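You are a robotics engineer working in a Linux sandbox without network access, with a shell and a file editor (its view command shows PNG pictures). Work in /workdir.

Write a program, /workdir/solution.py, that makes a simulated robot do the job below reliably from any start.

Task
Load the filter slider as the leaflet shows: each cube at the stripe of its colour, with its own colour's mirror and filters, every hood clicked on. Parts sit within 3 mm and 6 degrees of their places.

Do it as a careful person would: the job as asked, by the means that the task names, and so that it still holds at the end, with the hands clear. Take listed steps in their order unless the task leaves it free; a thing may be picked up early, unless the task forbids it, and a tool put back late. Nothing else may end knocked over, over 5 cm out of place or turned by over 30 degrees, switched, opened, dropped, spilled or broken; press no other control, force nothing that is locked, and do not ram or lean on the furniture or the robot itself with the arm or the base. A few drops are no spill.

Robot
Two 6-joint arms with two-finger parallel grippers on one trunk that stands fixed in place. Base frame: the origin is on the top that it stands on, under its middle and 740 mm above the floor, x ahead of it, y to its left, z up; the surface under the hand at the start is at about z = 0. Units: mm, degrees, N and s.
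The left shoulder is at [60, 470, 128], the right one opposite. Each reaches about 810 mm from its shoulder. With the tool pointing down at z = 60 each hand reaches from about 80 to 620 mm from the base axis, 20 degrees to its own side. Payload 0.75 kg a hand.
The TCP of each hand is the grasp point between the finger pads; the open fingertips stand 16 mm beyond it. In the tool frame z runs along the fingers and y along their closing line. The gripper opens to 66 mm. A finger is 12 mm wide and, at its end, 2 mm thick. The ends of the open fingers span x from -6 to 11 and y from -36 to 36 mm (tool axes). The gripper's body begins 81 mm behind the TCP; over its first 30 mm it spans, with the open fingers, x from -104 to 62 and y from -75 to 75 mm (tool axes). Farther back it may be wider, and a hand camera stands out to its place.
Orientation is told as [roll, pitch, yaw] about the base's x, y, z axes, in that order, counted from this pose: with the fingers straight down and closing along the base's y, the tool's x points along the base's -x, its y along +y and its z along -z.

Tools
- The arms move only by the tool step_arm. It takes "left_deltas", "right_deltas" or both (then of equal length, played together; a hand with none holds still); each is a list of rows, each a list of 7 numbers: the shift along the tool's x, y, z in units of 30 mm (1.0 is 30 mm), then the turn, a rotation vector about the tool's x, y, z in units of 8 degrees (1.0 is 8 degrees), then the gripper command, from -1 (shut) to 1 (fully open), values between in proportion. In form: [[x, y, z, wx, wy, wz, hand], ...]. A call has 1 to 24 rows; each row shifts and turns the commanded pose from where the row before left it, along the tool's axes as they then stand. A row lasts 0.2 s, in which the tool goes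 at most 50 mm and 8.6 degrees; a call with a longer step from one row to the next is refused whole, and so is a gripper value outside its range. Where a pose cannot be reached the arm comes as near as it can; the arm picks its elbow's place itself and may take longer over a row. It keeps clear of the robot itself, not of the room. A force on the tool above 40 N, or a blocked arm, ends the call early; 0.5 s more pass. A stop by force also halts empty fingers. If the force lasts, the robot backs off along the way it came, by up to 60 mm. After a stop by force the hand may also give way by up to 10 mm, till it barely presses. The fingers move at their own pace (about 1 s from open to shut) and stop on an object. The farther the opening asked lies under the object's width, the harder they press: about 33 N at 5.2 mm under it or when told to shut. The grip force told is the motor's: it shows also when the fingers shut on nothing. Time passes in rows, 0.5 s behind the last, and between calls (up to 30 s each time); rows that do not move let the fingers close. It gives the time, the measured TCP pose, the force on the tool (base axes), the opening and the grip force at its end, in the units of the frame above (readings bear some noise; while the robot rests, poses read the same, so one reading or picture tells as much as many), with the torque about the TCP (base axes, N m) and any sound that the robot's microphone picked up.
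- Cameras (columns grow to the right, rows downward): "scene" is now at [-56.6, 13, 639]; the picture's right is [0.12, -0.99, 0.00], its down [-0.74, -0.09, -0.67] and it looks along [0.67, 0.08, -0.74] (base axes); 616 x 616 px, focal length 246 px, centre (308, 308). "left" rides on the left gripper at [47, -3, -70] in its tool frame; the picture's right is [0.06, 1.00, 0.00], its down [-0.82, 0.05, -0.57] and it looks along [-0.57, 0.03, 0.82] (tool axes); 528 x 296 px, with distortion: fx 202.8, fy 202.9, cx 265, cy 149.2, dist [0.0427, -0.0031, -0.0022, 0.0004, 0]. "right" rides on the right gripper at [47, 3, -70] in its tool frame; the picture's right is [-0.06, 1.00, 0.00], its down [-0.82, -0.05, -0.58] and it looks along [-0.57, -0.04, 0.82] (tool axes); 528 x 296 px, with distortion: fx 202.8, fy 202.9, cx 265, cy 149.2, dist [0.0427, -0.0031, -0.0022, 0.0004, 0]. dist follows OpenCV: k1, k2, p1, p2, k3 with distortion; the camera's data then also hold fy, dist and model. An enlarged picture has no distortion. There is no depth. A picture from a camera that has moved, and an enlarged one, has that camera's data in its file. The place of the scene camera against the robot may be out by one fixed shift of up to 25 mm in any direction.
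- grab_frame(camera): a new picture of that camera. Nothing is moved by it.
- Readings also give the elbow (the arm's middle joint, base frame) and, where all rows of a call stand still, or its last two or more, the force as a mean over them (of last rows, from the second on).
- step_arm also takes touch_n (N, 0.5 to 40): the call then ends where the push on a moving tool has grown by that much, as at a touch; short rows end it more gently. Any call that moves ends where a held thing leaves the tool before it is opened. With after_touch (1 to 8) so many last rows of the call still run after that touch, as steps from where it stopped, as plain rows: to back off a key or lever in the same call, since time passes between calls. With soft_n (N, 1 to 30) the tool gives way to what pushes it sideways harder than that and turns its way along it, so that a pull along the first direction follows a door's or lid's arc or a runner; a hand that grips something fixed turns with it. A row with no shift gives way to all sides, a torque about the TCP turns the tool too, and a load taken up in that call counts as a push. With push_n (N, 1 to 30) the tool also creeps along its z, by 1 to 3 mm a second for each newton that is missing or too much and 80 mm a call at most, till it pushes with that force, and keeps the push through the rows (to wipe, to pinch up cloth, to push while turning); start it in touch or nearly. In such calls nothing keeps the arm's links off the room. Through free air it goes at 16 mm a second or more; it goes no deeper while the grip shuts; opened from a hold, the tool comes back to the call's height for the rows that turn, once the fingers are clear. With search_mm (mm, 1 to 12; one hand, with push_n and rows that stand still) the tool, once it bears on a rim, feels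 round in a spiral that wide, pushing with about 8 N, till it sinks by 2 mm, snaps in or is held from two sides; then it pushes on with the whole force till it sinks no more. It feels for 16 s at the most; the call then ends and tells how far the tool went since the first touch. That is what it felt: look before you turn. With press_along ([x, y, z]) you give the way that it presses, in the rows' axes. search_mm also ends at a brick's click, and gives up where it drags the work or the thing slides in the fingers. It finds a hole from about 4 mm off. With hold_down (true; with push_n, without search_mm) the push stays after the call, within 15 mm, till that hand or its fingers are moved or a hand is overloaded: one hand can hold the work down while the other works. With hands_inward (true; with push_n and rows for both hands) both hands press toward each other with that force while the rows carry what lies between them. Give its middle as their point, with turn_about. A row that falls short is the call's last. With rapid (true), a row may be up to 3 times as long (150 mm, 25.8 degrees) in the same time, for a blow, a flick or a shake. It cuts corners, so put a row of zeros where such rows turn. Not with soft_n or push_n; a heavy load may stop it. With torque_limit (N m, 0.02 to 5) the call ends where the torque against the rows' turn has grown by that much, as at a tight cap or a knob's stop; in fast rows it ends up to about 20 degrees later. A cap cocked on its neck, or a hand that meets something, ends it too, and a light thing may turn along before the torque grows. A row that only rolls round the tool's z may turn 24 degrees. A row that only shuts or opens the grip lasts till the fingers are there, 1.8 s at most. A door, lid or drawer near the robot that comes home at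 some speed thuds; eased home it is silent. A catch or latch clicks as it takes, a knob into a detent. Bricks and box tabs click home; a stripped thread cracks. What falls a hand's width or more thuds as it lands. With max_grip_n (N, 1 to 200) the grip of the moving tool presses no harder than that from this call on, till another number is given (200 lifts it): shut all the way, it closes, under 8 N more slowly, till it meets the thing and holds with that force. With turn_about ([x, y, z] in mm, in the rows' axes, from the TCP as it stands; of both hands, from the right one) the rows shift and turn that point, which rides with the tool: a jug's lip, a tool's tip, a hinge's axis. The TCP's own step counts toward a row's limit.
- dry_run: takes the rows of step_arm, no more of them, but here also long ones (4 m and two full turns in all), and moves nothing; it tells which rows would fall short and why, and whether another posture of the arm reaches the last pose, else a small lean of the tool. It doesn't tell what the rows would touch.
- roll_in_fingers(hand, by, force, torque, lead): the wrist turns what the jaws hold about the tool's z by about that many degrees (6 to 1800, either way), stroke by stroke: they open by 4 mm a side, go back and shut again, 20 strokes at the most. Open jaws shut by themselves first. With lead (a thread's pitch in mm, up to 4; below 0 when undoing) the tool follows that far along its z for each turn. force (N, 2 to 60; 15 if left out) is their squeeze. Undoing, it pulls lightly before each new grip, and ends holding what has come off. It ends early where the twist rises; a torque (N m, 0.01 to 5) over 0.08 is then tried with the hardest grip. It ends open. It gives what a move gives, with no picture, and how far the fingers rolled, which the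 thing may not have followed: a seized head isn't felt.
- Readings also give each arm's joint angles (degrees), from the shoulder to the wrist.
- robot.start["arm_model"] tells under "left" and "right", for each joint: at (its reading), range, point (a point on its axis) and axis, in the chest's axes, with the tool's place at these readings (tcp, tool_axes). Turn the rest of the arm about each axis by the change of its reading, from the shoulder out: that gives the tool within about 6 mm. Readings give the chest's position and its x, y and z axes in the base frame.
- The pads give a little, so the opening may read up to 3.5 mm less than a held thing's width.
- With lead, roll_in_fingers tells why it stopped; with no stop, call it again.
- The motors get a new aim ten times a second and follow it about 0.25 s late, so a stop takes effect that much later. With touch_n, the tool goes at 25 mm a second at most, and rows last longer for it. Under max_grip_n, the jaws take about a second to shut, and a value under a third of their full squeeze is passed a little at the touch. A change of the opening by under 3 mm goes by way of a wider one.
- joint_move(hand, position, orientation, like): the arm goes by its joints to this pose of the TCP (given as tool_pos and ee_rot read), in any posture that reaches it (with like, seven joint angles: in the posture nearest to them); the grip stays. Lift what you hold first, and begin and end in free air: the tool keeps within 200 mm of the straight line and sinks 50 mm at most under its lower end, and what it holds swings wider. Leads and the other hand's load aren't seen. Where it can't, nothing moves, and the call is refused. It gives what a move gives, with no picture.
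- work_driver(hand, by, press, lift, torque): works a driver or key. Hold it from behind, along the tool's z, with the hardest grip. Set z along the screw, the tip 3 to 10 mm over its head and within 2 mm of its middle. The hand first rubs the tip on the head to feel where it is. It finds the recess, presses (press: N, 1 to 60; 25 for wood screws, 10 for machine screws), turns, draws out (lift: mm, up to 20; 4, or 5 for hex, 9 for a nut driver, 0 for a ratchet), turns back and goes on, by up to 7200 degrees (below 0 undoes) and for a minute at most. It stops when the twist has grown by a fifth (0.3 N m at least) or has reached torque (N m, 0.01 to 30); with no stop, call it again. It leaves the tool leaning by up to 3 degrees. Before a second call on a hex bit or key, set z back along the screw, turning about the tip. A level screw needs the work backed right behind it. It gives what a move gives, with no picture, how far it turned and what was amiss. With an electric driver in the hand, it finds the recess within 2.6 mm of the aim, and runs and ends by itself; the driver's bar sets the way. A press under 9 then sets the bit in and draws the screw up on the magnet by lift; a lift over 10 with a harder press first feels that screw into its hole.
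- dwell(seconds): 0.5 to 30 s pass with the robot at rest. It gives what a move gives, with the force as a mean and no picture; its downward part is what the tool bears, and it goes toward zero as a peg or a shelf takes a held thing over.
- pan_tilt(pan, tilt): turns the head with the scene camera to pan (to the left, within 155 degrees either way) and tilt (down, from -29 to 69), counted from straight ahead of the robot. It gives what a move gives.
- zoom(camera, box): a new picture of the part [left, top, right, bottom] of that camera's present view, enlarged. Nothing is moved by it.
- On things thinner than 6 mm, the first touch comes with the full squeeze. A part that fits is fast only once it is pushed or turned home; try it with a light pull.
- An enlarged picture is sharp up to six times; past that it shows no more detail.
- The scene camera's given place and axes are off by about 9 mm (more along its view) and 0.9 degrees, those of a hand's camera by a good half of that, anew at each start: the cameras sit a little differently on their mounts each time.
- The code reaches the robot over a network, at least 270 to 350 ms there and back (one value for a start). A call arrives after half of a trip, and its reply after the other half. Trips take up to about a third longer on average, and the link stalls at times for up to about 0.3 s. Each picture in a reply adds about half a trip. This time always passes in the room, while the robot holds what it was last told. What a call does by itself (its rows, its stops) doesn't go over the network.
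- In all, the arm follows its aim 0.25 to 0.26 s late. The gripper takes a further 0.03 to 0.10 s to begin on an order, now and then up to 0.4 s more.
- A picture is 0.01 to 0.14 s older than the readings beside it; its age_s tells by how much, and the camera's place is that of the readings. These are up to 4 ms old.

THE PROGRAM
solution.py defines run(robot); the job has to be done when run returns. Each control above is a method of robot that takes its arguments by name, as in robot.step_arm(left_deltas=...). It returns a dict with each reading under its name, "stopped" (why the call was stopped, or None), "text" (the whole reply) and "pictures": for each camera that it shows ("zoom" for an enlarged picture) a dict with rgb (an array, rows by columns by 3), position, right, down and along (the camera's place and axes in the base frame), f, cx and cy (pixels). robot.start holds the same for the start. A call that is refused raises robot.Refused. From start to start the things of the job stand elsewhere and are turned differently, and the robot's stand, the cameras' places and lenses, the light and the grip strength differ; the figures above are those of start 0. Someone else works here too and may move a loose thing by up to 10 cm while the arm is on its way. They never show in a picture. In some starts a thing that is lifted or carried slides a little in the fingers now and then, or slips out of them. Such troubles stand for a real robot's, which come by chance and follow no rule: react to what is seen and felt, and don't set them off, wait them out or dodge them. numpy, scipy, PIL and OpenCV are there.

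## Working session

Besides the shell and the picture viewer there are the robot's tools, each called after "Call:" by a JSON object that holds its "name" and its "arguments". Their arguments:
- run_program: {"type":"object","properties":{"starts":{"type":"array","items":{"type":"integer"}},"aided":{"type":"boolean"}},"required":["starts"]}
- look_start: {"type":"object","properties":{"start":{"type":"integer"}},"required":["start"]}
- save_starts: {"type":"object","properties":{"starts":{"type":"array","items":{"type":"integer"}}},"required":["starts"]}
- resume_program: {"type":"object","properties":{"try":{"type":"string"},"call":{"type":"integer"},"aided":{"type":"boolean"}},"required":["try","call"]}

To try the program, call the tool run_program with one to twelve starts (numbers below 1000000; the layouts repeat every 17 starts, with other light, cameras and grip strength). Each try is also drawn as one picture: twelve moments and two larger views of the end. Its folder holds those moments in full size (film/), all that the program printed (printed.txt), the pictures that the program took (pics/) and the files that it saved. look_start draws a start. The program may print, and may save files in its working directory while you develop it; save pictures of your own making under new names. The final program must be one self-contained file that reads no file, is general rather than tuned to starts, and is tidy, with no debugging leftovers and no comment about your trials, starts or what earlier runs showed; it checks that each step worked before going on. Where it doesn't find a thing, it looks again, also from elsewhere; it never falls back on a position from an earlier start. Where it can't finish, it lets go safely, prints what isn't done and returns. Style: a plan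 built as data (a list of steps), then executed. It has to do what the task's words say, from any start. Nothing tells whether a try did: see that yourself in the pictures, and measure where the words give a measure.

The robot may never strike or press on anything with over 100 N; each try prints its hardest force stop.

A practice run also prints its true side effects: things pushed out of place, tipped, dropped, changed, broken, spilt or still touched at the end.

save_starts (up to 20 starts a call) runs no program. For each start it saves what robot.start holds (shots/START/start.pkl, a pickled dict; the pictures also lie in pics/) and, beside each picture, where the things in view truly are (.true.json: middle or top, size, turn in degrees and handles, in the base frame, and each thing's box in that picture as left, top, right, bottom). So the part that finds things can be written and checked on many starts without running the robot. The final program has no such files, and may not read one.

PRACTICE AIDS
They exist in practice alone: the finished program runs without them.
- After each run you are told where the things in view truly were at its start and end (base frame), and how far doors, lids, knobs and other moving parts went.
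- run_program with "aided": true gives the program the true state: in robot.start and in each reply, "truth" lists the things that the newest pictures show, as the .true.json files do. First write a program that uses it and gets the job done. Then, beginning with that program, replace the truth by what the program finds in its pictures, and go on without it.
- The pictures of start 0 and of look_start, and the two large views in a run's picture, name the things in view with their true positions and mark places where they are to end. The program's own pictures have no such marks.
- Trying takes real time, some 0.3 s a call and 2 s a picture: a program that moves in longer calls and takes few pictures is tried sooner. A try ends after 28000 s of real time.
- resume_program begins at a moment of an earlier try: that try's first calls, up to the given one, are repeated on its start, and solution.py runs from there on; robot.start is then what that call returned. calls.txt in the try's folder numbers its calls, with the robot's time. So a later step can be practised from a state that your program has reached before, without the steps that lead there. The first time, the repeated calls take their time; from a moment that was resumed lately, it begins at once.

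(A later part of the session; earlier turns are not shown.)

```bash
cd /workdir && ls -la . src dev tmp | head -100 && wc -l src/*.py && cat src/a_base.py src/b_shapes.py
```

```text
.:
total 120
drwxr-xr-x 10 agent agent  4096 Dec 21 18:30 .
drwxr-xr-x 22 root  root   4096 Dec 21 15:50 ..
drwxr-xr-x  3 agent agent  4096 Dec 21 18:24 dev
drwxr-xr-x  2 agent agent  4096 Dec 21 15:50 pics
drwxr-xr-x 50 agent agent  4096 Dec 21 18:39 runs
drwxr-xr-x 19 agent agent  4096 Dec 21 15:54 shots
-rw-r--r--  1 agent agent 75387 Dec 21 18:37 solution.py
drwxr-xr-x  2 agent agent  4096 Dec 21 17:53 src
drwxr-xr-x  2 agent agent  4096 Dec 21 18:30 src_014
drwxr-xr-x  3 agent agent  4096 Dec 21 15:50 start0
drwxr-xr-x  3 agent agent  4096 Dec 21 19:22 tmp

dev:
total 64
drwxr-xr-x  3 agent agent 4096 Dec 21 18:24 .
drwxr-xr-x 10 agent agent 4096 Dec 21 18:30 ..
drwxr-xr-x  2 agent agent 4096 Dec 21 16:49 __pycache__
-rw-r--r--  1 agent agent  208 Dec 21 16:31 build.py
-rw-r--r--  1 agent agent 3045 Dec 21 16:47 devlog.py
-rw-r--r--  1 agent agent 1599 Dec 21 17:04 exp1.py
-rw-r--r--  1 agent agent  917 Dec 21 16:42 exp2.py
-rw-r--r--  1 agent agent 1999 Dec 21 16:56 exp3.py
-rw-r--r--  1 agent agent  428 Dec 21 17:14 exp4.py
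-rw-r--r--  1 agent agent 5129 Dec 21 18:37 hooks.py
-rw-r--r--  1 agent agent 1235 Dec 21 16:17 kin.py
-rw-r--r--  1 agent agent  361 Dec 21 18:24 ov.py
-rw-r--r--  1 agent agent 5057 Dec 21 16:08 pm.py
-rw-r--r--  1 agent agent 3765 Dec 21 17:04 proto.py

src:
total 92
drwxr-xr-x  2 agent agent  4096 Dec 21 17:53 .
drwxr-xr-x 10 agent agent  4096 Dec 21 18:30 ..
-rw-r--r--  1 agent agent  2111 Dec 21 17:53 a_base.py
-rw-r--r--  1 agent agent  7604 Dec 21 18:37 b_shapes.py
-rw-r--r--  1 agent agent 13427 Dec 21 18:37 c_fit.py
-rw-r--r--  1 agent agent 10160 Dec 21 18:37 d_arm.py
-rw-r--r--  1 agent agent 10232 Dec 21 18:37 e_world.py
-rw-r--r--  1 agent agent  8510 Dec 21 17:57 f_survey.py
-rw-r--r--  1 agent agent  7619 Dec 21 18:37 g_plan.py
-rw-r--r--  1 agent agent 10579 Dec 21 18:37 h_job.py

tmp:
total 36476
drwxr-xr-x  3 agent agent     4096 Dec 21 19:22 .
drwxr-xr-x 10 agent agent     4096 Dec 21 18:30 ..
-rw-r--r--  1 agent agent  2663332 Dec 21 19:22 a.png
-rw-r--r--  1 agent agent     1173 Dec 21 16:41 an1.py
-rw-r--r--  1 agent agent      656 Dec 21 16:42 an2.py
-rw-r--r--  1 agent agent      496 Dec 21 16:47 an3.py
-rw-r--r--  1 agent agent  3181999 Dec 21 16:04 b.png
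-rw-r--r--  1 agent agent     2287 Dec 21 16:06 bp.py
-rw-r--r--  1 agent agent  2434746 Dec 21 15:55 c.png
-rw-r--r--  1 agent agent     1349 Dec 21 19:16 case.py
-rw-r--r--  1 agent agent    21141 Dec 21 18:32 cases_014_start105.pkl
-rw-r--r--  1 agent agent    67293 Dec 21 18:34 cases_014_start112.pkl
-rw-r--r--  1 agent agent      632 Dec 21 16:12 f.pkl
-rw-r--r--  1 agent agent      877 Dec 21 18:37 ff.py
-rw-r--r--  1 agent agent      879 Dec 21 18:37 ff14.py
-rw-r--r--  1 agent agent     2864 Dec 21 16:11 fing.py
-rw-r--r--  1 agent agent     2153 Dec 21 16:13 fing2.py
-rw-r--r--  1 agent agent    44740 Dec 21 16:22 fr.pkl
-rw-r--r--  1 agent agent     1339 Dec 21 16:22 fr.py
-rw-r--r--  1 agent agent     1603 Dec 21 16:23 fr2.py
-rw-r--r--  1 agent agent  1728204 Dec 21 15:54 grid0.png
-rw-r--r--  1 agent agent  1733554 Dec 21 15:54 grid1.png
-rw-r--r--  1 agent agent  1436891 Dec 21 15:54 grid2.png
-rw-r--r--  1 agent agent     2166 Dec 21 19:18 held.py
-rw-r--r--  1 agent agent      830 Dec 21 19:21 held2.py
-rw-r--r--  1 agent agent      482 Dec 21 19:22 held3.py
-rw-r--r--  1 agent agent 22664128 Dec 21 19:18 heldcases.pkl
-rw-r--r--  1 agent agent   357513 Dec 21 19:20 heldres_1_5.pkl
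-rw-r--r--  1 agent agent   357513 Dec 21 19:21 heldres_3_5.pkl
-rw-r--r--  1 agent agent   357513 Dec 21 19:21 heldres_5_5.pkl
-rw-r--r--  1 agent agent      780 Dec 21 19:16 inno.py
-rw-r--r--  1 agent agent     1499 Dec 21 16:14 kin.py
-rw-r--r--  1 agent agent     3710 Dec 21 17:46 map100.pkl
-rw-r--r--  1 agent agent     3710 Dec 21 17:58 map101.pkl
-rw-r--r--  1 agent agent     3710 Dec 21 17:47 map102.pkl
-rw-r--r--  1 agent agent     3710 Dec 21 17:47 map103.pkl
-rw-r--r--  1 agent agent     3710 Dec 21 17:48 map104.pkl
-rw-r--r--  1 agent agent     3710 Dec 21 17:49 map105.pkl
-rw-r--r--  1 agent agent     3710 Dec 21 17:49 map106.pkl
-rw-r--r--  1 agent agent     3710 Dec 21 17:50 map107.pkl
-rw-r--r--  1 agent agent     3710 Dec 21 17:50 map108.pkl
-rw-r--r--  1 agent agent     3710 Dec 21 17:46 map109.pkl
-rw-r--r--  1 agent agent     3710 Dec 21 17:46 map110.pkl
-rw-r--r--  1 agent agent     3710 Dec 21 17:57 map111.pkl
-rw-r--r--  1 agent agent     3710 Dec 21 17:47 map112.pkl
-rw-r--r--  1 agent agent     3710 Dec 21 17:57 map113.pkl
-rw-r--r--  1 agent agent     3710 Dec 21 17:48 map114.pkl
-rw-r--r--  1 agent agent     3710 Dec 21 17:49 map115.pkl
-rw-r--r--  1 agent agent     3710 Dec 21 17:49 map116.pkl
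-rw-r--r--  1 agent agent     1862 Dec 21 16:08 meas.py
-rw-r--r--  1 agent agent     1670 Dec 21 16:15 meas2.py
-rw-r--r--  1 agent agent     3317 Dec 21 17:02 meas3.py
-rw-r--r--  1 agent agent     1204 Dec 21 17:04 meas4.py
   86 src/a_base.py
  187 src/b_shapes.py
  261 src/c_fit.py
  209 src/d_arm.py
  193 src/e_world.py
  156 src/f_survey.py
  141 src/g_plan.py
  244 src/h_job.py
 1477 total
"""Loads the filter slider as its leaflet shows: cubes, mirrors, narrow filters, wide filters, hoods.

The arms are soft and their readings are degrees off, so every grip and every insertion is steered by
the hand camera: edge models of the held part and of its seat are fitted to the same picture.
Lengths are in mm; a pose is a 4 x 4 matrix; a twist is (shift, rotation vector in radians).
"""
import copy
import functools
import itertools
from collections import namedtuple

import cv2
import numpy as np
from scipy.optimize import linear_sum_assignment
from scipy.spatial import ConvexHull
from scipy.spatial.transform import Rotation

DEG = np.pi / 180


class Trouble(Exception):
    """A step did not work out; the text says what was seen or felt."""


# ---------------------------------------------------------------- poses

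def pose(pos=(0, 0, 0), rot=None):
    out = np.eye(4)
    out[:3, 3] = pos
    if rot is not None:
        out[:3, :3] = rot
    return out


def shift(x=0.0, y=0.0, z=0.0):
    return pose((x, y, z))


def turn(axis, degrees):
    i, j = {'x': (1, 2), 'y': (2, 0), 'z': (0, 1)}[axis]
    out = np.eye(4)
    out[i, i] = out[j, j] = np.cos(degrees * DEG)
    out[j, i] = np.sin(degrees * DEG)
    out[i, j] = -out[j, i]
    return out


def flat(x, y, yaw, z=0.0):
    return shift(x, y, z) @ turn('z', yaw)


def inv(t):
    return pose(-t[:3, :3].T @ t[:3, 3], t[:3, :3].T)


def exp(twist):
    return pose(twist[:3], Rotation.from_rotvec(twist[3:]).as_matrix())


def log(t):
    return np.r_[t[:3, 3], Rotation.from_matrix(t[:3, :3]).as_rotvec()]


def apply(t, points):
    return np.asarray(points, float) @ t[:3, :3].T + t[:3, 3]


def yaw_of(t):
    return np.arctan2(t[1, 0], t[0, 0]) / DEG


def lean_of(t):
    return np.arccos(np.clip(t[2, 2], -1, 1)) / DEG


def wrap(degrees, period=360.0):
    return (degrees + period / 2) % period - period / 2


def norm(v):
    return float(np.linalg.norm(v))


def spread(x, y, z, rx, ry, rz):
    """Standard deviations of a twist, given in mm and degrees."""
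    return np.array([x, y, z, rx * DEG, ry * DEG, rz * DEG])
# ---------------------------------------------------------------- shapes

class Shape:
    """Edge points to be matched in pictures, and the convex solids that hide what lies behind them."""

    def __init__(self, step=1.5):
        self.step = step
        self.points, self.tangents, self.darker = (np.zeros((0, 3)) for _ in range(3))
        self.weights = np.zeros(0)
        self.solids = []

    def extend(self, points, tangents, darker, weights):
        self.points = np.r_[self.points, points]
        self.tangents = np.r_[self.tangents, np.broadcast_to(tangents, points.shape)]
        self.darker = np.r_[self.darker, np.broadcast_to(darker, points.shape)]
        self.weights = np.r_[self.weights, np.broadcast_to(weights, len(points))]

    def line(self, a, b, darker=(0, 0, 0), weight=1.0):
        a, b = np.array(a, float), np.array(b, float)
        length = norm(b - a)
        count = max(1, int((length - 1.5) / self.step))
        along = 0.75 + (np.arange(count) + 0.5) / count * (length - 1.5)
        self.extend(a + np.outer(along, b - a) / length, (b - a) / length, darker, weight)

    def ring(self, outline, z, dark=False, weight=1.0):
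        corners = lifted(outline, z)
        for a, b in zip(corners, np.roll(corners, -1, 0)):
            self.line(a, b, np.cross((0, 0, 1), b - a) / norm(b - a) * dark, weight)

    def solid(self, corners):
        self.solids.append(np.unique(ConvexHull(corners).equations.round(6), axis=0))

    def block(self, outline, low, high, foot=0.3, posts=1.0):
        self.solid(np.r_[lifted(outline, low), lifted(outline, high)])
        self.ring(outline, high)
        if foot:
            self.ring(outline, low, weight=foot)
        for corner in outline if posts else ():
            self.line((*corner, low), (*corner, high), weight=posts)

    def add(self, other, where):
        rot = where[:3, :3].T
        self.extend(apply(where, other.points), other.tangents @ rot, other.darker @ rot, other.weights)
        self.solids += [planes @ inv(where) for planes in other.solids]

    def distances(self, points):
        """How far outside the solids each point is, at least."""
        planes = np.concatenate(self.solids)
        starts = np.cumsum([0] + [len(solid) for solid in self.solids[:-1]])
        return np.maximum.reduceat(planes[:, :3] @ points.T + planes[:, 3:], starts).min(0)


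def lifted(outline, z):
    return np.c_[outline, np.full(len(outline), float(z))]


def rectangle(length, width, where=np.eye(4)):
    return apply(where, np.array([(-1, -1, 0), (1, -1, 0), (1, 1, 0), (-1, 1, 0)]) * (length, width, 0) / 2)[:, :2]


def keyed(width, cut, where=np.eye(4)):
    """A square with one corner cut off."""
    h = width / 2
    return apply(where, lifted([(-h, -h), (h - cut, -h), (h, cut - h), (h, h), (-h, h)], 0))[:, :2]


def circle(radius, x=0.0, y=0.0, count=16):
    angles = np.arange(count) * 2 * np.pi / count
    return radius * np.c_[np.cos(angles), np.sin(angles)] + (x, y)


COLOURS = ('red', 'green', 'blue')
OPTICS = {'mirror': (34, 5), 'narrow filter': (22, 6), 'wide filter': (29, 6)}
SLIDER_TOP, CUBE_SHOULDER, CUBE_TOP, HOOD_TOP, KNOB_TOP, OPTIC_SHOULDER, OPTIC_TOP = 14, 30, 36, 24.5, 37, 29, 44
POCKETS = [shift(x, 5.9, 9) for x in (78, 0, -78)]
STRIPES = [shift(x, -33.15, SLIDER_TOP + 0.9) for x in (78, 0, -78)]
SLOTS = {'mirror': flat(3.54, -3.54, -45, 6), 'narrow filter': flat(-18.8, 0, 90, 6),
         'wide filter': flat(0, 18.8, 0, 6)}
HOOD_SEAT = shift(z=CUBE_SHOULDER)
RACK_PLACES = [shift(x, y, 5) for y in (-48, 0, 48) for x in (-60, 0, 60)]


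def cube_shape():
    shape = Shape()
    shape.block(keyed(56, 6), 2, CUBE_SHOULDER)
    shape.block(keyed(49.2, 2), CUBE_SHOULDER, CUBE_TOP, posts=0)
    for kind, (width, thickness) in OPTICS.items():
        shape.ring(rectangle(width + 1, thickness + 1, SLOTS[kind]), CUBE_TOP, dark=True)
    return shape


def hood_shape():
    shape = Shape()
    shape.block(rectangle(56, 56), 0, HOOD_TOP, foot=0)
    shape.ring(rectangle(56, 56), 0, dark=True)
    shape.solid(np.r_[lifted(circle(8), HOOD_TOP), lifted(circle(8), KNOB_TOP)])
    shape.ring(circle(8), KNOB_TOP - 1, weight=0.5)
    return shape


def slider_shape():
    shape = Shape(2.5)
    shape.block(rectangle(240, 84), 0, SLIDER_TOP)
    shape.solid(np.r_[lifted(circle(11, 135), 0), lifted(circle(11, 135), 26)])
    for pocket, stripe in zip(POCKETS, STRIPES):
        shape.ring(keyed(57.5, 6.5, pocket), SLIDER_TOP, dark=True)
        shape.ring(rectangle(44, 10, stripe), stripe[2, 3])
    return shape


def rack_shape():
    shape = Shape(4.0)
    shape.block(rectangle(180, 132), 0, 18)
    return shape


def leaflet_shape():
    """A board that leans back from its foot, which is the origin."""
    shape = Shape(6.0)
    foot, top, back = ([(x, y, z) for y in (-211, 211)] for x, z in ((0, 2), (150, 264), (165, 0)))
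    shape.solid(foot + top + back)
    shape.line(*foot, (-1, 0, 0))
    shape.line(*top, (1, 0, 0))
    for low, high in zip(foot, top):
        shape.line(low, high)
    return shape


def optic_shape(width, thickness):
    shape = Shape(1.0)
    shape.block(rectangle(width, thickness), 1.2, OPTIC_SHOULDER, foot=1.0)
    shape.block(rectangle(16, thickness), OPTIC_SHOULDER, OPTIC_TOP, foot=0)
    outward = lifted(circle(1.0, count=48), 0)[:, (0, 2, 1)]
    for face in (-thickness / 2, thickness / 2):
        window = min(12.45, width / 2 - 1.55) * outward + (0, face, 14.5)
        shape.extend(window, np.cross(outward, (0, 1, 0)), -outward, 1.0)
    return shape


def robot_shape():
    """The camera's post and the arms' bases."""
    shape = Shape(8.0)
    for x, y, radius, height in ((0, 0, 30, 200), (0, 0, 60, 25), (60, 470, 105, 25), (60, -470, 105, 25),
                                 (60, 470, 70, 170), (60, -470, 70, 170)):
        shape.block(circle(radius, x, y), 0, height)
    return shape


def finger_section(up, gap, side):
    """The corners of a finger `up` mm behind its end, in the frame of the fingertips."""
    near = 5 + 0.224 * up + max(0.0, 0.7 * (up - 56))
    return [(x, side * (gap / 2 + y), -up) for x in (-5 - 0.365 * up, near) for y in (0.1 * up, 1.9 + 0.46 * up)]


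def finger_shape(gap):
    shape = Shape(1.0)
    for side in (1, -1):
        for low, high in ((0, 56), (56, 74)):
            shape.solid(finger_section(low, gap, side) + finger_section(high, gap, side))
        near, far = np.array([4.97, side * (gap / 2 - 0.09), 0]), np.array([-4.97, side * (gap / 2 - 0.09), 0.14])
        outer = near + (0, 1.91 * side, 0)
        shape.line(near, far, (0, side, 0))
        shape.line(far, far + 40 * np.array([-0.365, 0.101 * side, -1]), (0, side, 0))
        shape.line(outer, outer + 22 * np.array([0.19, 0.464 * side, -1]), (-1, 0, 0))
    return shape


def finger_hull(gap):
    """The fingers with points along all their long edges, for keeping them clear of things."""
    shape = Shape(3.0)
    shape.solids = finger_shape(gap).solids
    for side in (1, -1):
        for low, high in zip(finger_section(-0.75, gap, side), finger_section(56, gap, side)):
            shape.line(low, high)
    return shape


def palm_hull():
    """The gripper's body and its camera, with some room to spare."""
    shape = Shape(14.0)
    shape.block(rectangle(178, 162, shift(-25)), -220, -91)
    shape.block(rectangle(60, 56, shift(48)), -120, -70)
    return shape


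SHAPES = {'slider': slider_shape(), 'rack': rack_shape(), 'leaflet': leaflet_shape(), 'cube': cube_shape(),
          'hood': hood_shape(), **{kind: optic_shape(*size) for kind, size in OPTICS.items()}}
```

```bash
cd /workdir && cat src/c_fit.py src/d_arm.py
```

```text
# ---------------------------------------------------------------- fitting shapes to pictures

class Picture:
    """An undistorted picture; `eye` is the camera's pose in the frame in which bodies are fitted."""

    def __init__(self, data, eye=None):
        self.rgb = data['rgb']
        self.f = float(data['f'])
        self.centre = np.array([data['cx'], data['cy']], float) - 0.5
        self.told = pose(data['position'], Rotation.from_matrix(
            np.column_stack([data['right'], data['down'], data['along']])).as_matrix())
        self.eye = np.eye(4) if eye is None else eye
        self.size = np.array(self.rgb.shape[1::-1])
        self._blurred = {}

    def blurred(self, sigma):
        if sigma not in self._blurred:
            self._blurred[sigma] = cv2.GaussianBlur(self.rgb.astype(np.float32), (0, 0), sigma)
        return self._blurred[sigma]

    def project(self, local):
        return self.centre + self.f * local[..., :2] / np.maximum(local[..., 2:], 1.0)

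    def pixels(self, points):
        return self.project(apply(inv(self.eye), points))

    def inside(self, uv, margin=0.0):
        return ((uv >= margin) & (uv <= self.size - 1 - margin)).all(-1)

    def part(self, points):
        """The part of the picture that shows these points."""
        uv = self.pixels(points)
        low = np.clip(uv.min(0), 0, self.size - 16).astype(int)
        high = np.clip(uv.max(0), low + 16, self.size).astype(int)
        part = copy.copy(self)
        part.rgb, part.size, part.centre = self.rgb[low[1]:high[1], low[0]:high[0]], high - low, self.centre - low
        part._blurred = {}
        return part

    def colours(self, points):
        """The colours at points in space; those outside the picture come out white."""
        uv = self.pixels(points).astype(np.float32).reshape(-1, points.shape[-2], 2)
        return cv2.remap(self.rgb, uv, None, cv2.INTER_LINEAR, borderValue=(255,) * 3).reshape(points.shape) + 0.0


class Body:
    """A shape whose pose relative to its parent is sought near `guess`, within `sigma`."""

    def __init__(self, shape, guess, sigma=None, parent=None, matched=True, margin=0.8):
        self.shape, self.guess, self.sigma, self.parent = shape, guess, sigma, parent
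        self.matched = matched and shape is not None
        self.margin = margin
        self.local = guess.copy()
        self.seen = self.found = 0.0

    @property
    def pose(self):
        return self.local if self.parent is None else self.parent.pose @ self.local

    @property
    def share(self):
        """The part of its visible edges that the picture confirms."""
        return self.found / max(self.seen, 1.0)

    @property
    def merit(self):
        return self.found - 0.3 * self.seen

    def beats(self, other):
        """Whether the picture speaks clearly more for this body than for another."""
        return self.found > 1.15 * other.found and self.share > other.share + 0.08

    def chain(self):
        return [self] + (self.parent.chain() if self.parent else [])


def hidden(points, eye, bodies, owner=None):
    """Which points are covered, seen from `eye`, by the solids of the bodies."""
    out = np.zeros(len(points), bool)
    for body in bodies:
        if body.shape is None:
            continue
        back = inv(body.pose)
        start, ends = apply(back, eye), apply(back, points)
        grown = -0.12 if body is owner else body.margin
        for planes in body.shape.solids:
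            at_eye = planes[:, :3] @ start + planes[:, 3] - grown
            slope = ends @ planes[:, :3].T + planes[:, 3] - grown - at_eye
            cross = -at_eye / np.where(np.abs(slope) < 1e-9, 1e-9, slope)
            enter = np.where(slope < 0, cross, 0.0).max(1)
            leave = np.where(slope >= 0, cross, 1.0).min(1)
            out |= np.maximum(enter, 0.0) < np.minimum(leave, 1.0)
    return out


def edge_samples(picture, body, bodies, where=None):
    """The visible edge points of a body: index, place in the camera, pixel, normal and dark side."""
    shape = body.shape
    where = body.pose if where is None else where
    to_camera = inv(picture.eye) @ where
    local = apply(to_camera, shape.points)
    uv = picture.project(local)
    index = np.flatnonzero((local[:, 2] > 20) & picture.inside(uv, 3))
    kept, body.local = body.local, (where if body.parent is None else inv(body.parent.pose) @ where)
    index = index[~hidden(apply(where, shape.points[index]), picture.eye[:3, 3], bodies, body)]
    body.local = kept
    local, uv = local[index], uv[index]
    along = picture.project(local + shape.tangents[index] @ to_camera[:3, :3].T) - uv
    length = np.linalg.norm(along, axis=1)
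    normal = along[:, ::-1] * (1, -1) / np.maximum(length, 1e-6)[:, None]
    inward = picture.project(local + shape.darker[index] @ to_camera[:3, :3].T) - uv
    depth, sided, mm = (inward * normal).sum(1), shape.darker[index].any(1), local[:, 2] / picture.f
    keep = (length * mm > 0.12) & (~sided | (np.abs(depth) * length * mm ** 2 > 0.3))
    return index[keep], local[keep], uv[keep], normal[keep], (np.sign(depth) * sided)[keep]


def edge_slope(plain, rise, side):
    """The change of colour or, where a dark side is given, mainly the fall in brightness toward it."""
    return np.where(side == 0, plain, np.maximum(-rise * side, 0.2 * plain))


def seek_edges(picture, uv, normal, side, reach):
    """Offset along each normal to the likeliest edge within `reach` pixels, and trust in it."""
    step = 1.0 if reach <= 10 else 2.0 if reach <= 22 else 4.0
    half = int(np.ceil(max(reach, 2.5) / step))
    offsets = np.arange(-half - 2, half + 3) * step
    image = picture.blurred(0.7 * step)
    line = uv[:, None] + offsets[:, None] * normal[:, None]
    across = normal[:, None, ::-1] * (1, -1)
    profile = sum(cv2.remap(image, (line + k * step * across).astype(np.float32), None, cv2.INTER_LINEAR,
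                            borderMode=cv2.BORDER_REPLICATE) for k in (-1.5, 0.0, 1.5)) / 3
    level = profile.mean((1, 2))[:, None]
    slope = (profile[:, 2:] - profile[:, :-2]) / 2
    strength = edge_slope(np.sqrt((slope ** 2).mean(-1)), slope.mean(-1), side[:, None]) / (level + 25.0)
    left, mid, right = strength[:, :-2], strength[:, 1:-1], strength[:, 2:]
    peak = (mid >= left) & (mid > right) & (mid > 0.012)
    trust = mid / (mid + 0.035)
    score = peak * trust * np.exp(-0.5 * (offsets[2:-2] / (0.6 * half * step)) ** 2)
    rows, best = np.arange(len(uv)), score.argmax(1)
    left, mid, right = left[rows, best], mid[rows, best], right[rows, best]
    fine = 0.5 * (left - right) / np.minimum(left - 2 * mid + right, -1e-9)
    return offsets[2:-2][best] + step * np.clip(fine, -0.5, 0.5), trust[rows, best] * peak[rows, best]


def match(pictures, bodies, free, reach):
    """Edge residuals in pixels, their derivatives by the free bodies' twists, weights and scales."""
    blocks = []
    for body in bodies:
        body.seen = body.found = 0.0
        for picture in pictures if body.matched else ():
            index, local, uv, normal, side = edge_samples(picture, body, bodies)
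            if not len(index):
                continue
            per_mm = picture.f / np.median(local[:, 2])
            offset, trust = seek_edges(picture, uv, normal, side, reach * per_mm)
            pull = np.c_[normal, -(normal * local[:, :2]).sum(1) / local[:, 2]] * (picture.f / local[:, 2:])
            jacobian = np.zeros((len(index), 6 * len(free)))
            for link in body.chain():
                if link in free:
                    frame = inv(picture.eye) @ link.pose
                    force = pull @ frame[:3, :3]
                    k = 6 * free.index(link)
                    jacobian[:, k:k + 6] = np.c_[force, np.cross(apply(inv(frame), local), force)]
            weight = body.shape.weights[index]
            body.seen += weight.sum()
            body.found += weight[(trust > 0.25) & (np.abs(offset) < max(1.1, 0.25 * per_mm))].sum()
            blocks.append((offset, jacobian, trust * weight, np.full(len(index), max(0.6, 0.3 * reach * per_mm))))
    return [np.concatenate(column) for column in zip(*blocks)] if blocks else None


def fit(pictures, bodies, reaches=(3.0, 2.0, 1.2, 0.7, 0.5, 0.4)):
    """Moves the bodies onto the pictures' edges, looking for them within shrinking reaches (mm)."""
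    free = [body for body in bodies if body.sigma is not None]
    prior = np.concatenate([body.sigma for body in free]) ** -2.0
    for reach in reaches:
        found = match(pictures, bodies, free, reach)
        if found is None:
            return
        offset, jacobian, weight, scale = found
        drift = np.concatenate([log(inv(body.guess) @ body.local) for body in free])
        step = np.zeros(len(prior))
        for softness in (2.0, 1.4, 1.0, 1.0):
            robust = weight / (1 + ((offset - jacobian @ step) / (softness * scale)) ** 2) ** 2 / (2 * scale) ** 2
            normal = jacobian.T @ (jacobian * robust[:, None]) + np.diag(prior)
            step = np.linalg.solve(normal, jacobian.T @ (robust * offset) - prior * drift)
        for k, body in enumerate(free):
            body.local = body.local @ exp(step[6 * k:6 * k + 6])
    match(pictures, bodies, [], reaches[-1])


def response_maps(picture, tolerance):
    """For 16 directions, how clear an edge lies within `tolerance` pixels: signed maps, then plain ones."""
    scale = min(1.0, 1.5 / tolerance)
    image = cv2.resize(picture.blurred(0.7), None, fx=scale, fy=scale, interpolation=cv2.INTER_AREA)
    dx, dy = (cv2.Sobel(image, cv2.CV_32F, *order) / 8 for order in ((1, 0), (0, 1)))
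    level = cv2.blur(image.mean(2), (5, 5))
    xx, xy, yy = (np.einsum('ijk,ijk->ij', a, b) / 3 for a, b in ((dx, dx), (dx, dy), (dy, dy)))
    gx, gy = dx.mean(2), dy.mean(2)
    maps = np.zeros((32, level.shape[0] + 2, level.shape[1] + 2), np.uint8)
    for layer, (side, k) in zip(maps, itertools.product((1, 0), range(16))):
        c, s = float(np.cos(k * np.pi / 8)), float(np.sin(k * np.pi / 8))
        plain = np.sqrt(np.abs(c * c * xx + 2 * c * s * xy + s * s * yy))
        slope = edge_slope(plain, c * gx + s * gy, np.float32(side))
        value = slope / (slope + 0.05 * (level + 25)) * np.minimum(slope * slope / (xx + yy + 1e-6), 1) ** 3
        layer[1:-1, 1:-1] = 175 * cv2.dilate(value, np.ones((3, 3), np.uint8)) + 75 * value
    return maps, scale


def disc(radius, step):
    ticks = np.arange(-int(radius / step), int(radius / step) + 1) * step
    return np.array([(x, y, 0.0) for x in ticks for y in ticks if np.hypot(x, y) <= radius + step / 2])


def steps_within(limit, step):
    return np.arange(-int(limit / step), int(limit / step) + 1) * step


def sweep(picture, body, bodies, moves, variants, step, count):
    """The best few poses of a body among all its variants, each shifted by all the moves (in its own axes)."""
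    start = body.pose
    per_mm = picture.f / max(apply(inv(picture.eye), start[:3, 3])[2], 30.0)
    maps, scale = response_maps(picture, max(0.6 * step * per_mm, 1.0))
    shifts = (moves @ (inv(picture.eye) @ start)[:3, :3].T).astype(np.float32)
    middle = ((picture.centre + 0.5) * scale + 1).astype(np.float32)
    rated = []
    for variant in variants:
        index, local, uv, normal, side = edge_samples(picture, body, bodies, start @ variant)
        if len(index) < 12:
            continue
        some = slice(None, None, max(1, len(index) // 100))
        facing = normal[some] * np.where(side[some] == 0, 1, side[some])[:, None]
        layer = np.rint(np.arctan2(facing[:, 1], facing[:, 0]) * 8 / np.pi).astype(int) % 16 + 16 * (side[some] == 0)
        x, y, z = (local[some, k].astype(np.float32) + shifts[:, k, None] for k in range(3))
        zoom = np.float32(picture.f * scale) / np.maximum(z, 1)
        column = np.clip(x * zoom + middle[0], 0, maps.shape[2] - 1).astype(int)
        row = np.clip(y * zoom + middle[1], 0, maps.shape[1] - 1).astype(int)
        weight = body.shape.weights[index[some]]
        score = maps.take((layer * maps.shape[1] + row) * maps.shape[2] + column) @ weight / weight.sum()
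        rated += [(score[k], pose(moves[k]) @ variant) for k in np.argsort(-score)[:8]]
    best, apart = [], spread(2.2 * step, 2.2 * step, 4 * step, 15, 15, 15)
    for _, move in sorted(rated, key=lambda item: -item[0]):
        if len(best) < count and all(norm(log(inv(other) @ move) / apart) > 1 for other in best):
            best.append(move)
    return best


def locate(picture, body, bodies, moves, variants, step=2.0, count=4):
    """Searches for a body round its present pose and leaves all bodies at the best fit."""
    before, origin = [other.local for other in bodies], body.local
    best = (-np.inf, body.guess, [(local, 0.0, 0.0) for local in before])
    for move in sweep(picture, body, bodies, moves, variants, step, count):
        for other, local in zip(bodies, before):
            other.local = local
        body.guess = body.local = origin @ move
        fit([picture], bodies, (1.5 * step, step, 0.6 * step, 0.4 * step, 0.6, 0.4))
        merit = sum(other.merit for other in bodies if body in other.chain())
        if merit > best[0]:
            best = (merit, body.guess, [(other.local, other.seen, other.found) for other in bodies])
    body.guess = best[1]
    for other, state in zip(bodies, best[2]):
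        other.local, other.seen, other.found = state
# ---------------------------------------------------------------- arms

SHOULDERS = {'left': np.array([60.0, 470.0, 128.0]), 'right': np.array([60.0, -470.0, 128.0])}
JOINT_RANGE = np.array([(-135, -98, 24, -100, 14, -166), (135, 66, 172, 100, 120, 166)])
TIP = shift(4.3, 0, 14.1)
DOWN = turn('y', 180)
WRIST = inv(shift(z=199.7) @ TIP)
UPPER_ARM, FOREARM, ELBOW_BEND = np.hypot(60, 300), 300.0, np.arctan2(60, 300)
STRETCH = 596.0


def forward(side, q):
    """The pose of the fingertips' middle at these joint angles."""
    return (pose(SHOULDERS[side]) @ turn('z', q[0]) @ turn('y', q[1]) @ shift(60, 0, 300) @ turn('y', q[2])
            @ shift(z=FOREARM) @ turn('z', q[3]) @ turn('y', q[4]) @ turn('z', q[5]) @ inv(WRIST))


def wrist_from(side, tip):
    return (tip @ WRIST)[:3, 3] - SHOULDERS[side]


def inverse(side, tip):
    """The joint angles that bring the fingertips to a pose, or as near as the arm's length allows."""
    wrist = wrist_from(side, tip)
    bend = np.arccos(np.clip((wrist @ wrist - UPPER_ARM ** 2 - FOREARM ** 2) / (2 * UPPER_ARM * FOREARM), -1, 1))
    lean = (np.arctan2(norm(wrist[:2]), wrist[2]) - ELBOW_BEND
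            - np.arctan2(FOREARM * np.sin(bend), UPPER_ARM + FOREARM * np.cos(bend)))
    q = np.array([np.arctan2(wrist[1], wrist[0]), lean, bend + ELBOW_BEND]) / DEG
    r = (turn('z', q[0]) @ turn('y', q[1] + q[2])).T @ tip
    return np.r_[q, np.arctan2([r[1, 2], norm(r[:2, 2]), r[2, 1]], [r[0, 2], r[2, 2], -r[2, 0]]) / DEG]


def leaned(side, tip):
    """The pose itself or, where that is too far, one with the hand leaning back toward the shoulder."""
    outward = tip[:2, 3] - SHOULDERS[side][:2]
    axis = np.array([outward[1], -outward[0], 0.0]) / norm(outward)
    for degrees in range(40):
        out = pose(tip[:3, 3], Rotation.from_rotvec(axis * degrees * DEG).as_matrix() @ tip[:3, :3])
        if norm(wrist_from(side, out)) <= STRETCH:
            break
    return out


def between(side, start, goal, shares):
    """Poses on a straight line of the fingertips, turned as if the joints ran evenly."""
    first, last = inverse(side, start), inverse(side, goal)
    poses = [pose(start[:3, 3] + s * (goal[:3, 3] - start[:3, 3]), forward(side, first + s * (last - first))[:3, :3])
             for s in shares]
    return [tip if s == 1 else leaned(side, tip) for s, tip in zip(shares, poses)]


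def jacobian_of(function, x, step=1e-3):
    base = function(x)
    return np.column_stack([(function(x + step * unit) - base) / step for unit in np.eye(len(x))])


def sag_and_friction(q):
    """How far gravity holds each joint off its aim, and half the play in which friction holds it still."""
    fore = np.sin((q[1] + q[2]) * DEG)
    out = UPPER_ARM * np.sin(q[1] * DEG + ELBOW_BEND) + FOREARM * fore
    sag = np.array([0, -0.0022 * out, -0.45 * fore, 0, 0, 0])
    return sag, np.array([0.1, 0.08 + 0.0012 * abs(out), 0.27, 0.04, 0.07, 0.02])


class Arm:
    """One arm: what it was told, what it reads, and how its readings differ from the truth."""

    def __init__(self, robot, side):
        self.robot, self.side = robot, side
        self.offsets = np.zeros(6)
        self.heading = np.zeros(6)
        self.bias = np.zeros(6)
        self.aim = None
        self.opening = 66.0
        self.heard = False
        self.read(robot.start)
        self.lens = Picture(robot.start['pictures'][side])
        self.told_mount = inv(forward(side, self.joints)) @ self.lens.told
        self.mount = self.told_mount

    @property
    def pose(self):
        return forward(self.side, self.joints + self.offsets)

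    def read(self, reply):
        rot = Rotation.from_euler('xyz', reply[self.side + '_ee_rot'], degrees=True).as_matrix() @ DOWN[:3, :3]
        self.joints = inverse(self.side, pose(reply[self.side + '_tool_pos'], rot) @ TIP)
        self.gap = reply[self.side + '_finger_gap']
        self.reply = reply

    def tcp(self, q):
        return forward(self.side, q) @ inv(TIP)

    def anchor(self, rise=0.0):
        """Gives the arm an absolute aim; all later rows count from it."""
        joints = inverse(self.side, shift(z=rise) @ forward(self.side, self.joints))
        self.aim, self.bias = joints + sag_and_friction(joints)[0], np.zeros(6)
        tcp = self.tcp(self.aim)
        angles = Rotation.from_matrix(tcp[:3, :3] @ DOWN[:3, :3]).as_euler('xyz', degrees=True)
        self.read(self.robot.joint_move(hand=self.side, position=tcp[:3, 3].tolist(), orientation=angles.tolist()))

    def send(self, aims):
        """Plays joint aims as rows, split where a step is longer than a row may be.

        The motors ignore very small changes, so the rows end with a little roll that makes the last aim exact.
        """
        rows = []
        for aim in [*aims[:-1], aims[-1] - (0, 0, 0, 0, 0, 1.3), aims[-1]]:
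            whole = log(inv(self.tcp(self.aim)) @ self.tcp(aim))
            count = int(max(norm(whole[:3]) / 44, norm(whole[3:]) / DEG / 7.6)) + 1
            for q in np.linspace(self.aim, aim, count + 1)[1:]:
                step = log(inv(self.tcp(self.aim)) @ self.tcp(q))
                rows.append([*(step[:3] / 30), *(step[3:] / DEG / 8), self.opening / 33 - 1])
                self.aim = q
        for part in np.array_split(rows, (len(rows) + 23) // 24):
            self.read(self.robot.step_arm(**{self.side + '_deltas': part.tolist()}))
            self.heard |= any(sound in self.reply['text'] for sound in ('snap', 'click'))
            if self.reply['stopped']:
                self.aim, self.bias = self.joints + sag_and_friction(self.joints)[0], np.zeros(6)
                raise Trouble(f"the {self.side} arm was stopped: {self.reply['stopped']}")

    def follow(self, path, free=True):
        """Runs through true joint angles, aiming past each by what sag and friction will hold back."""
        heading, last, aims = self.heading, self.joints, []
        for q in np.array(path) - self.offsets:
            moving = np.abs(q - last) > 0.04
            heading, last = np.where(moving, np.sign(q - last), heading), np.where(moving, q, last)
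            sag, friction = sag_and_friction(q)
            aims.append(q + sag + friction * heading + self.bias)
        before = self.joints
        self.send(aims)
        self.heading = heading
        if free:
            short = q - self.joints
            held = (len(path) < 3) & (np.abs(self.joints - before) < np.maximum(0.5 * np.abs(q - before), 0.1))
            self.heading = np.where(held, np.clip(heading + short / friction, -1, 1), heading)
            self.bias = np.clip(self.bias + 0.7 * (short - friction * (self.heading - heading)), -1.5, 1.5)

    def move(self, goal, pace=36.0, free=True):
        """Moves the fingertips along a straight line, at most `pace` mm a row, easing in and out."""
        start = self.pose
        swing = np.abs(inverse(self.side, goal) - inverse(self.side, start))
        angle = max(norm(log(inv(start) @ goal)[3:]) / DEG, swing[5] - swing[0])
        count = int(1.4 * max(norm(goal[:3, 3] - start[:3, 3]) / pace, angle / 7.0)) + 2
        even = np.arange(1, count + 1) / count
        shares = np.r_[(even - 0.4 * np.sin(2 * np.pi * even) / (2 * np.pi))[:-1], 1.0]
        self.follow([inverse(self.side, tip) for tip in between(self.side, start, goal, shares)], free)

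    def settle(self, goal, tolerance, tool=np.eye(4), tries=6):
        """Corrects until the frame `tool`, which rides with the hand, is within `tolerance` of `goal`.

        The wrist's joints run more finely than the arm's, so they work alone where that is enough.
        """
        def miss(q):
            return log(inv(goal) @ forward(self.side, q) @ tool) / tolerance

        for _ in range(tries):
            q = self.joints + self.offsets
            error = miss(q)
            if np.abs(error).max() <= 1:
                return True
            slope = jacobian_of(miss, q)
            step = np.r_[np.zeros(3), np.linalg.lstsq(slope[:, 3:], -error, rcond=None)[0]]
            if np.abs(error + slope @ step).max() > 0.8:
                step = np.linalg.solve(slope.T @ slope + np.diag([4.0, 4.0, 4.0, 0.5, 0.5, 0.1]), -slope.T @ error)
            self.follow([q + np.where(np.abs(step) > 0.04, step, 0.0)])
        return np.abs(miss(self.joints + self.offsets)).max() <= 1

    def relax(self):
        """Aims at where the arm is, so that it presses on nothing."""
        self.heading, self.bias = np.zeros(6), np.zeros(6)
        self.send([self.joints + sag_and_friction(self.joints)[0]])

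    def grip(self, opening):
        self.opening = opening
        self.send([self.aim])

    def picture(self, points=None, box=None):
        """An enlarged picture from the hand's camera, of a box or of the surroundings of these points."""
        self.lens.eye = self.pose @ self.mount
        picture = enlarged(self.robot, self.side, box or box_round(self.lens, points))
        picture.eye = self.lens.eye
        return picture

    def find_fingers(self):
        """Measures where the camera sits against the fingertips; tells whether they showed clearly."""
        self.grip(30.0)
        self.grip(30.0)
        picture = self.picture(box=[155, 80, 375, 203])
        picture.eye = self.told_mount
        bodies = [Body(finger_shape(self.gap), pose(depth * picture.eye[:3, 2]), spread(4, 4, 4, 0.7, 0.7, 0.7))
                  for depth in range(-28, 29, 7)]
        for body in bodies:
            locate(picture, body, [body], disc(22, 1.4), [np.eye(4)], 1.4, 2)
        best = max(bodies, key=lambda body: body.found)
        self.mount = inv(best.pose) @ self.told_mount
        return best.share > 0.7


def enlarged(robot, camera, box):
    return Picture(robot.zoom(camera=camera, box=[float(v) for v in box])['pictures']['zoom'])


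def box_round(lens, points):
    """The smallest sharp box of the camera's own proportions that shows the points."""
    uv = np.clip(lens.pixels(points), 0, lens.size)
    size = lens.size * np.clip((np.ptp(uv, axis=0) / lens.size).max(), 1 / 6, 1.0)
    corner = np.clip((uv.min(0) + uv.max(0) - size) / 2, 0, lens.size - size)
    return np.r_[corner, corner + size]
```

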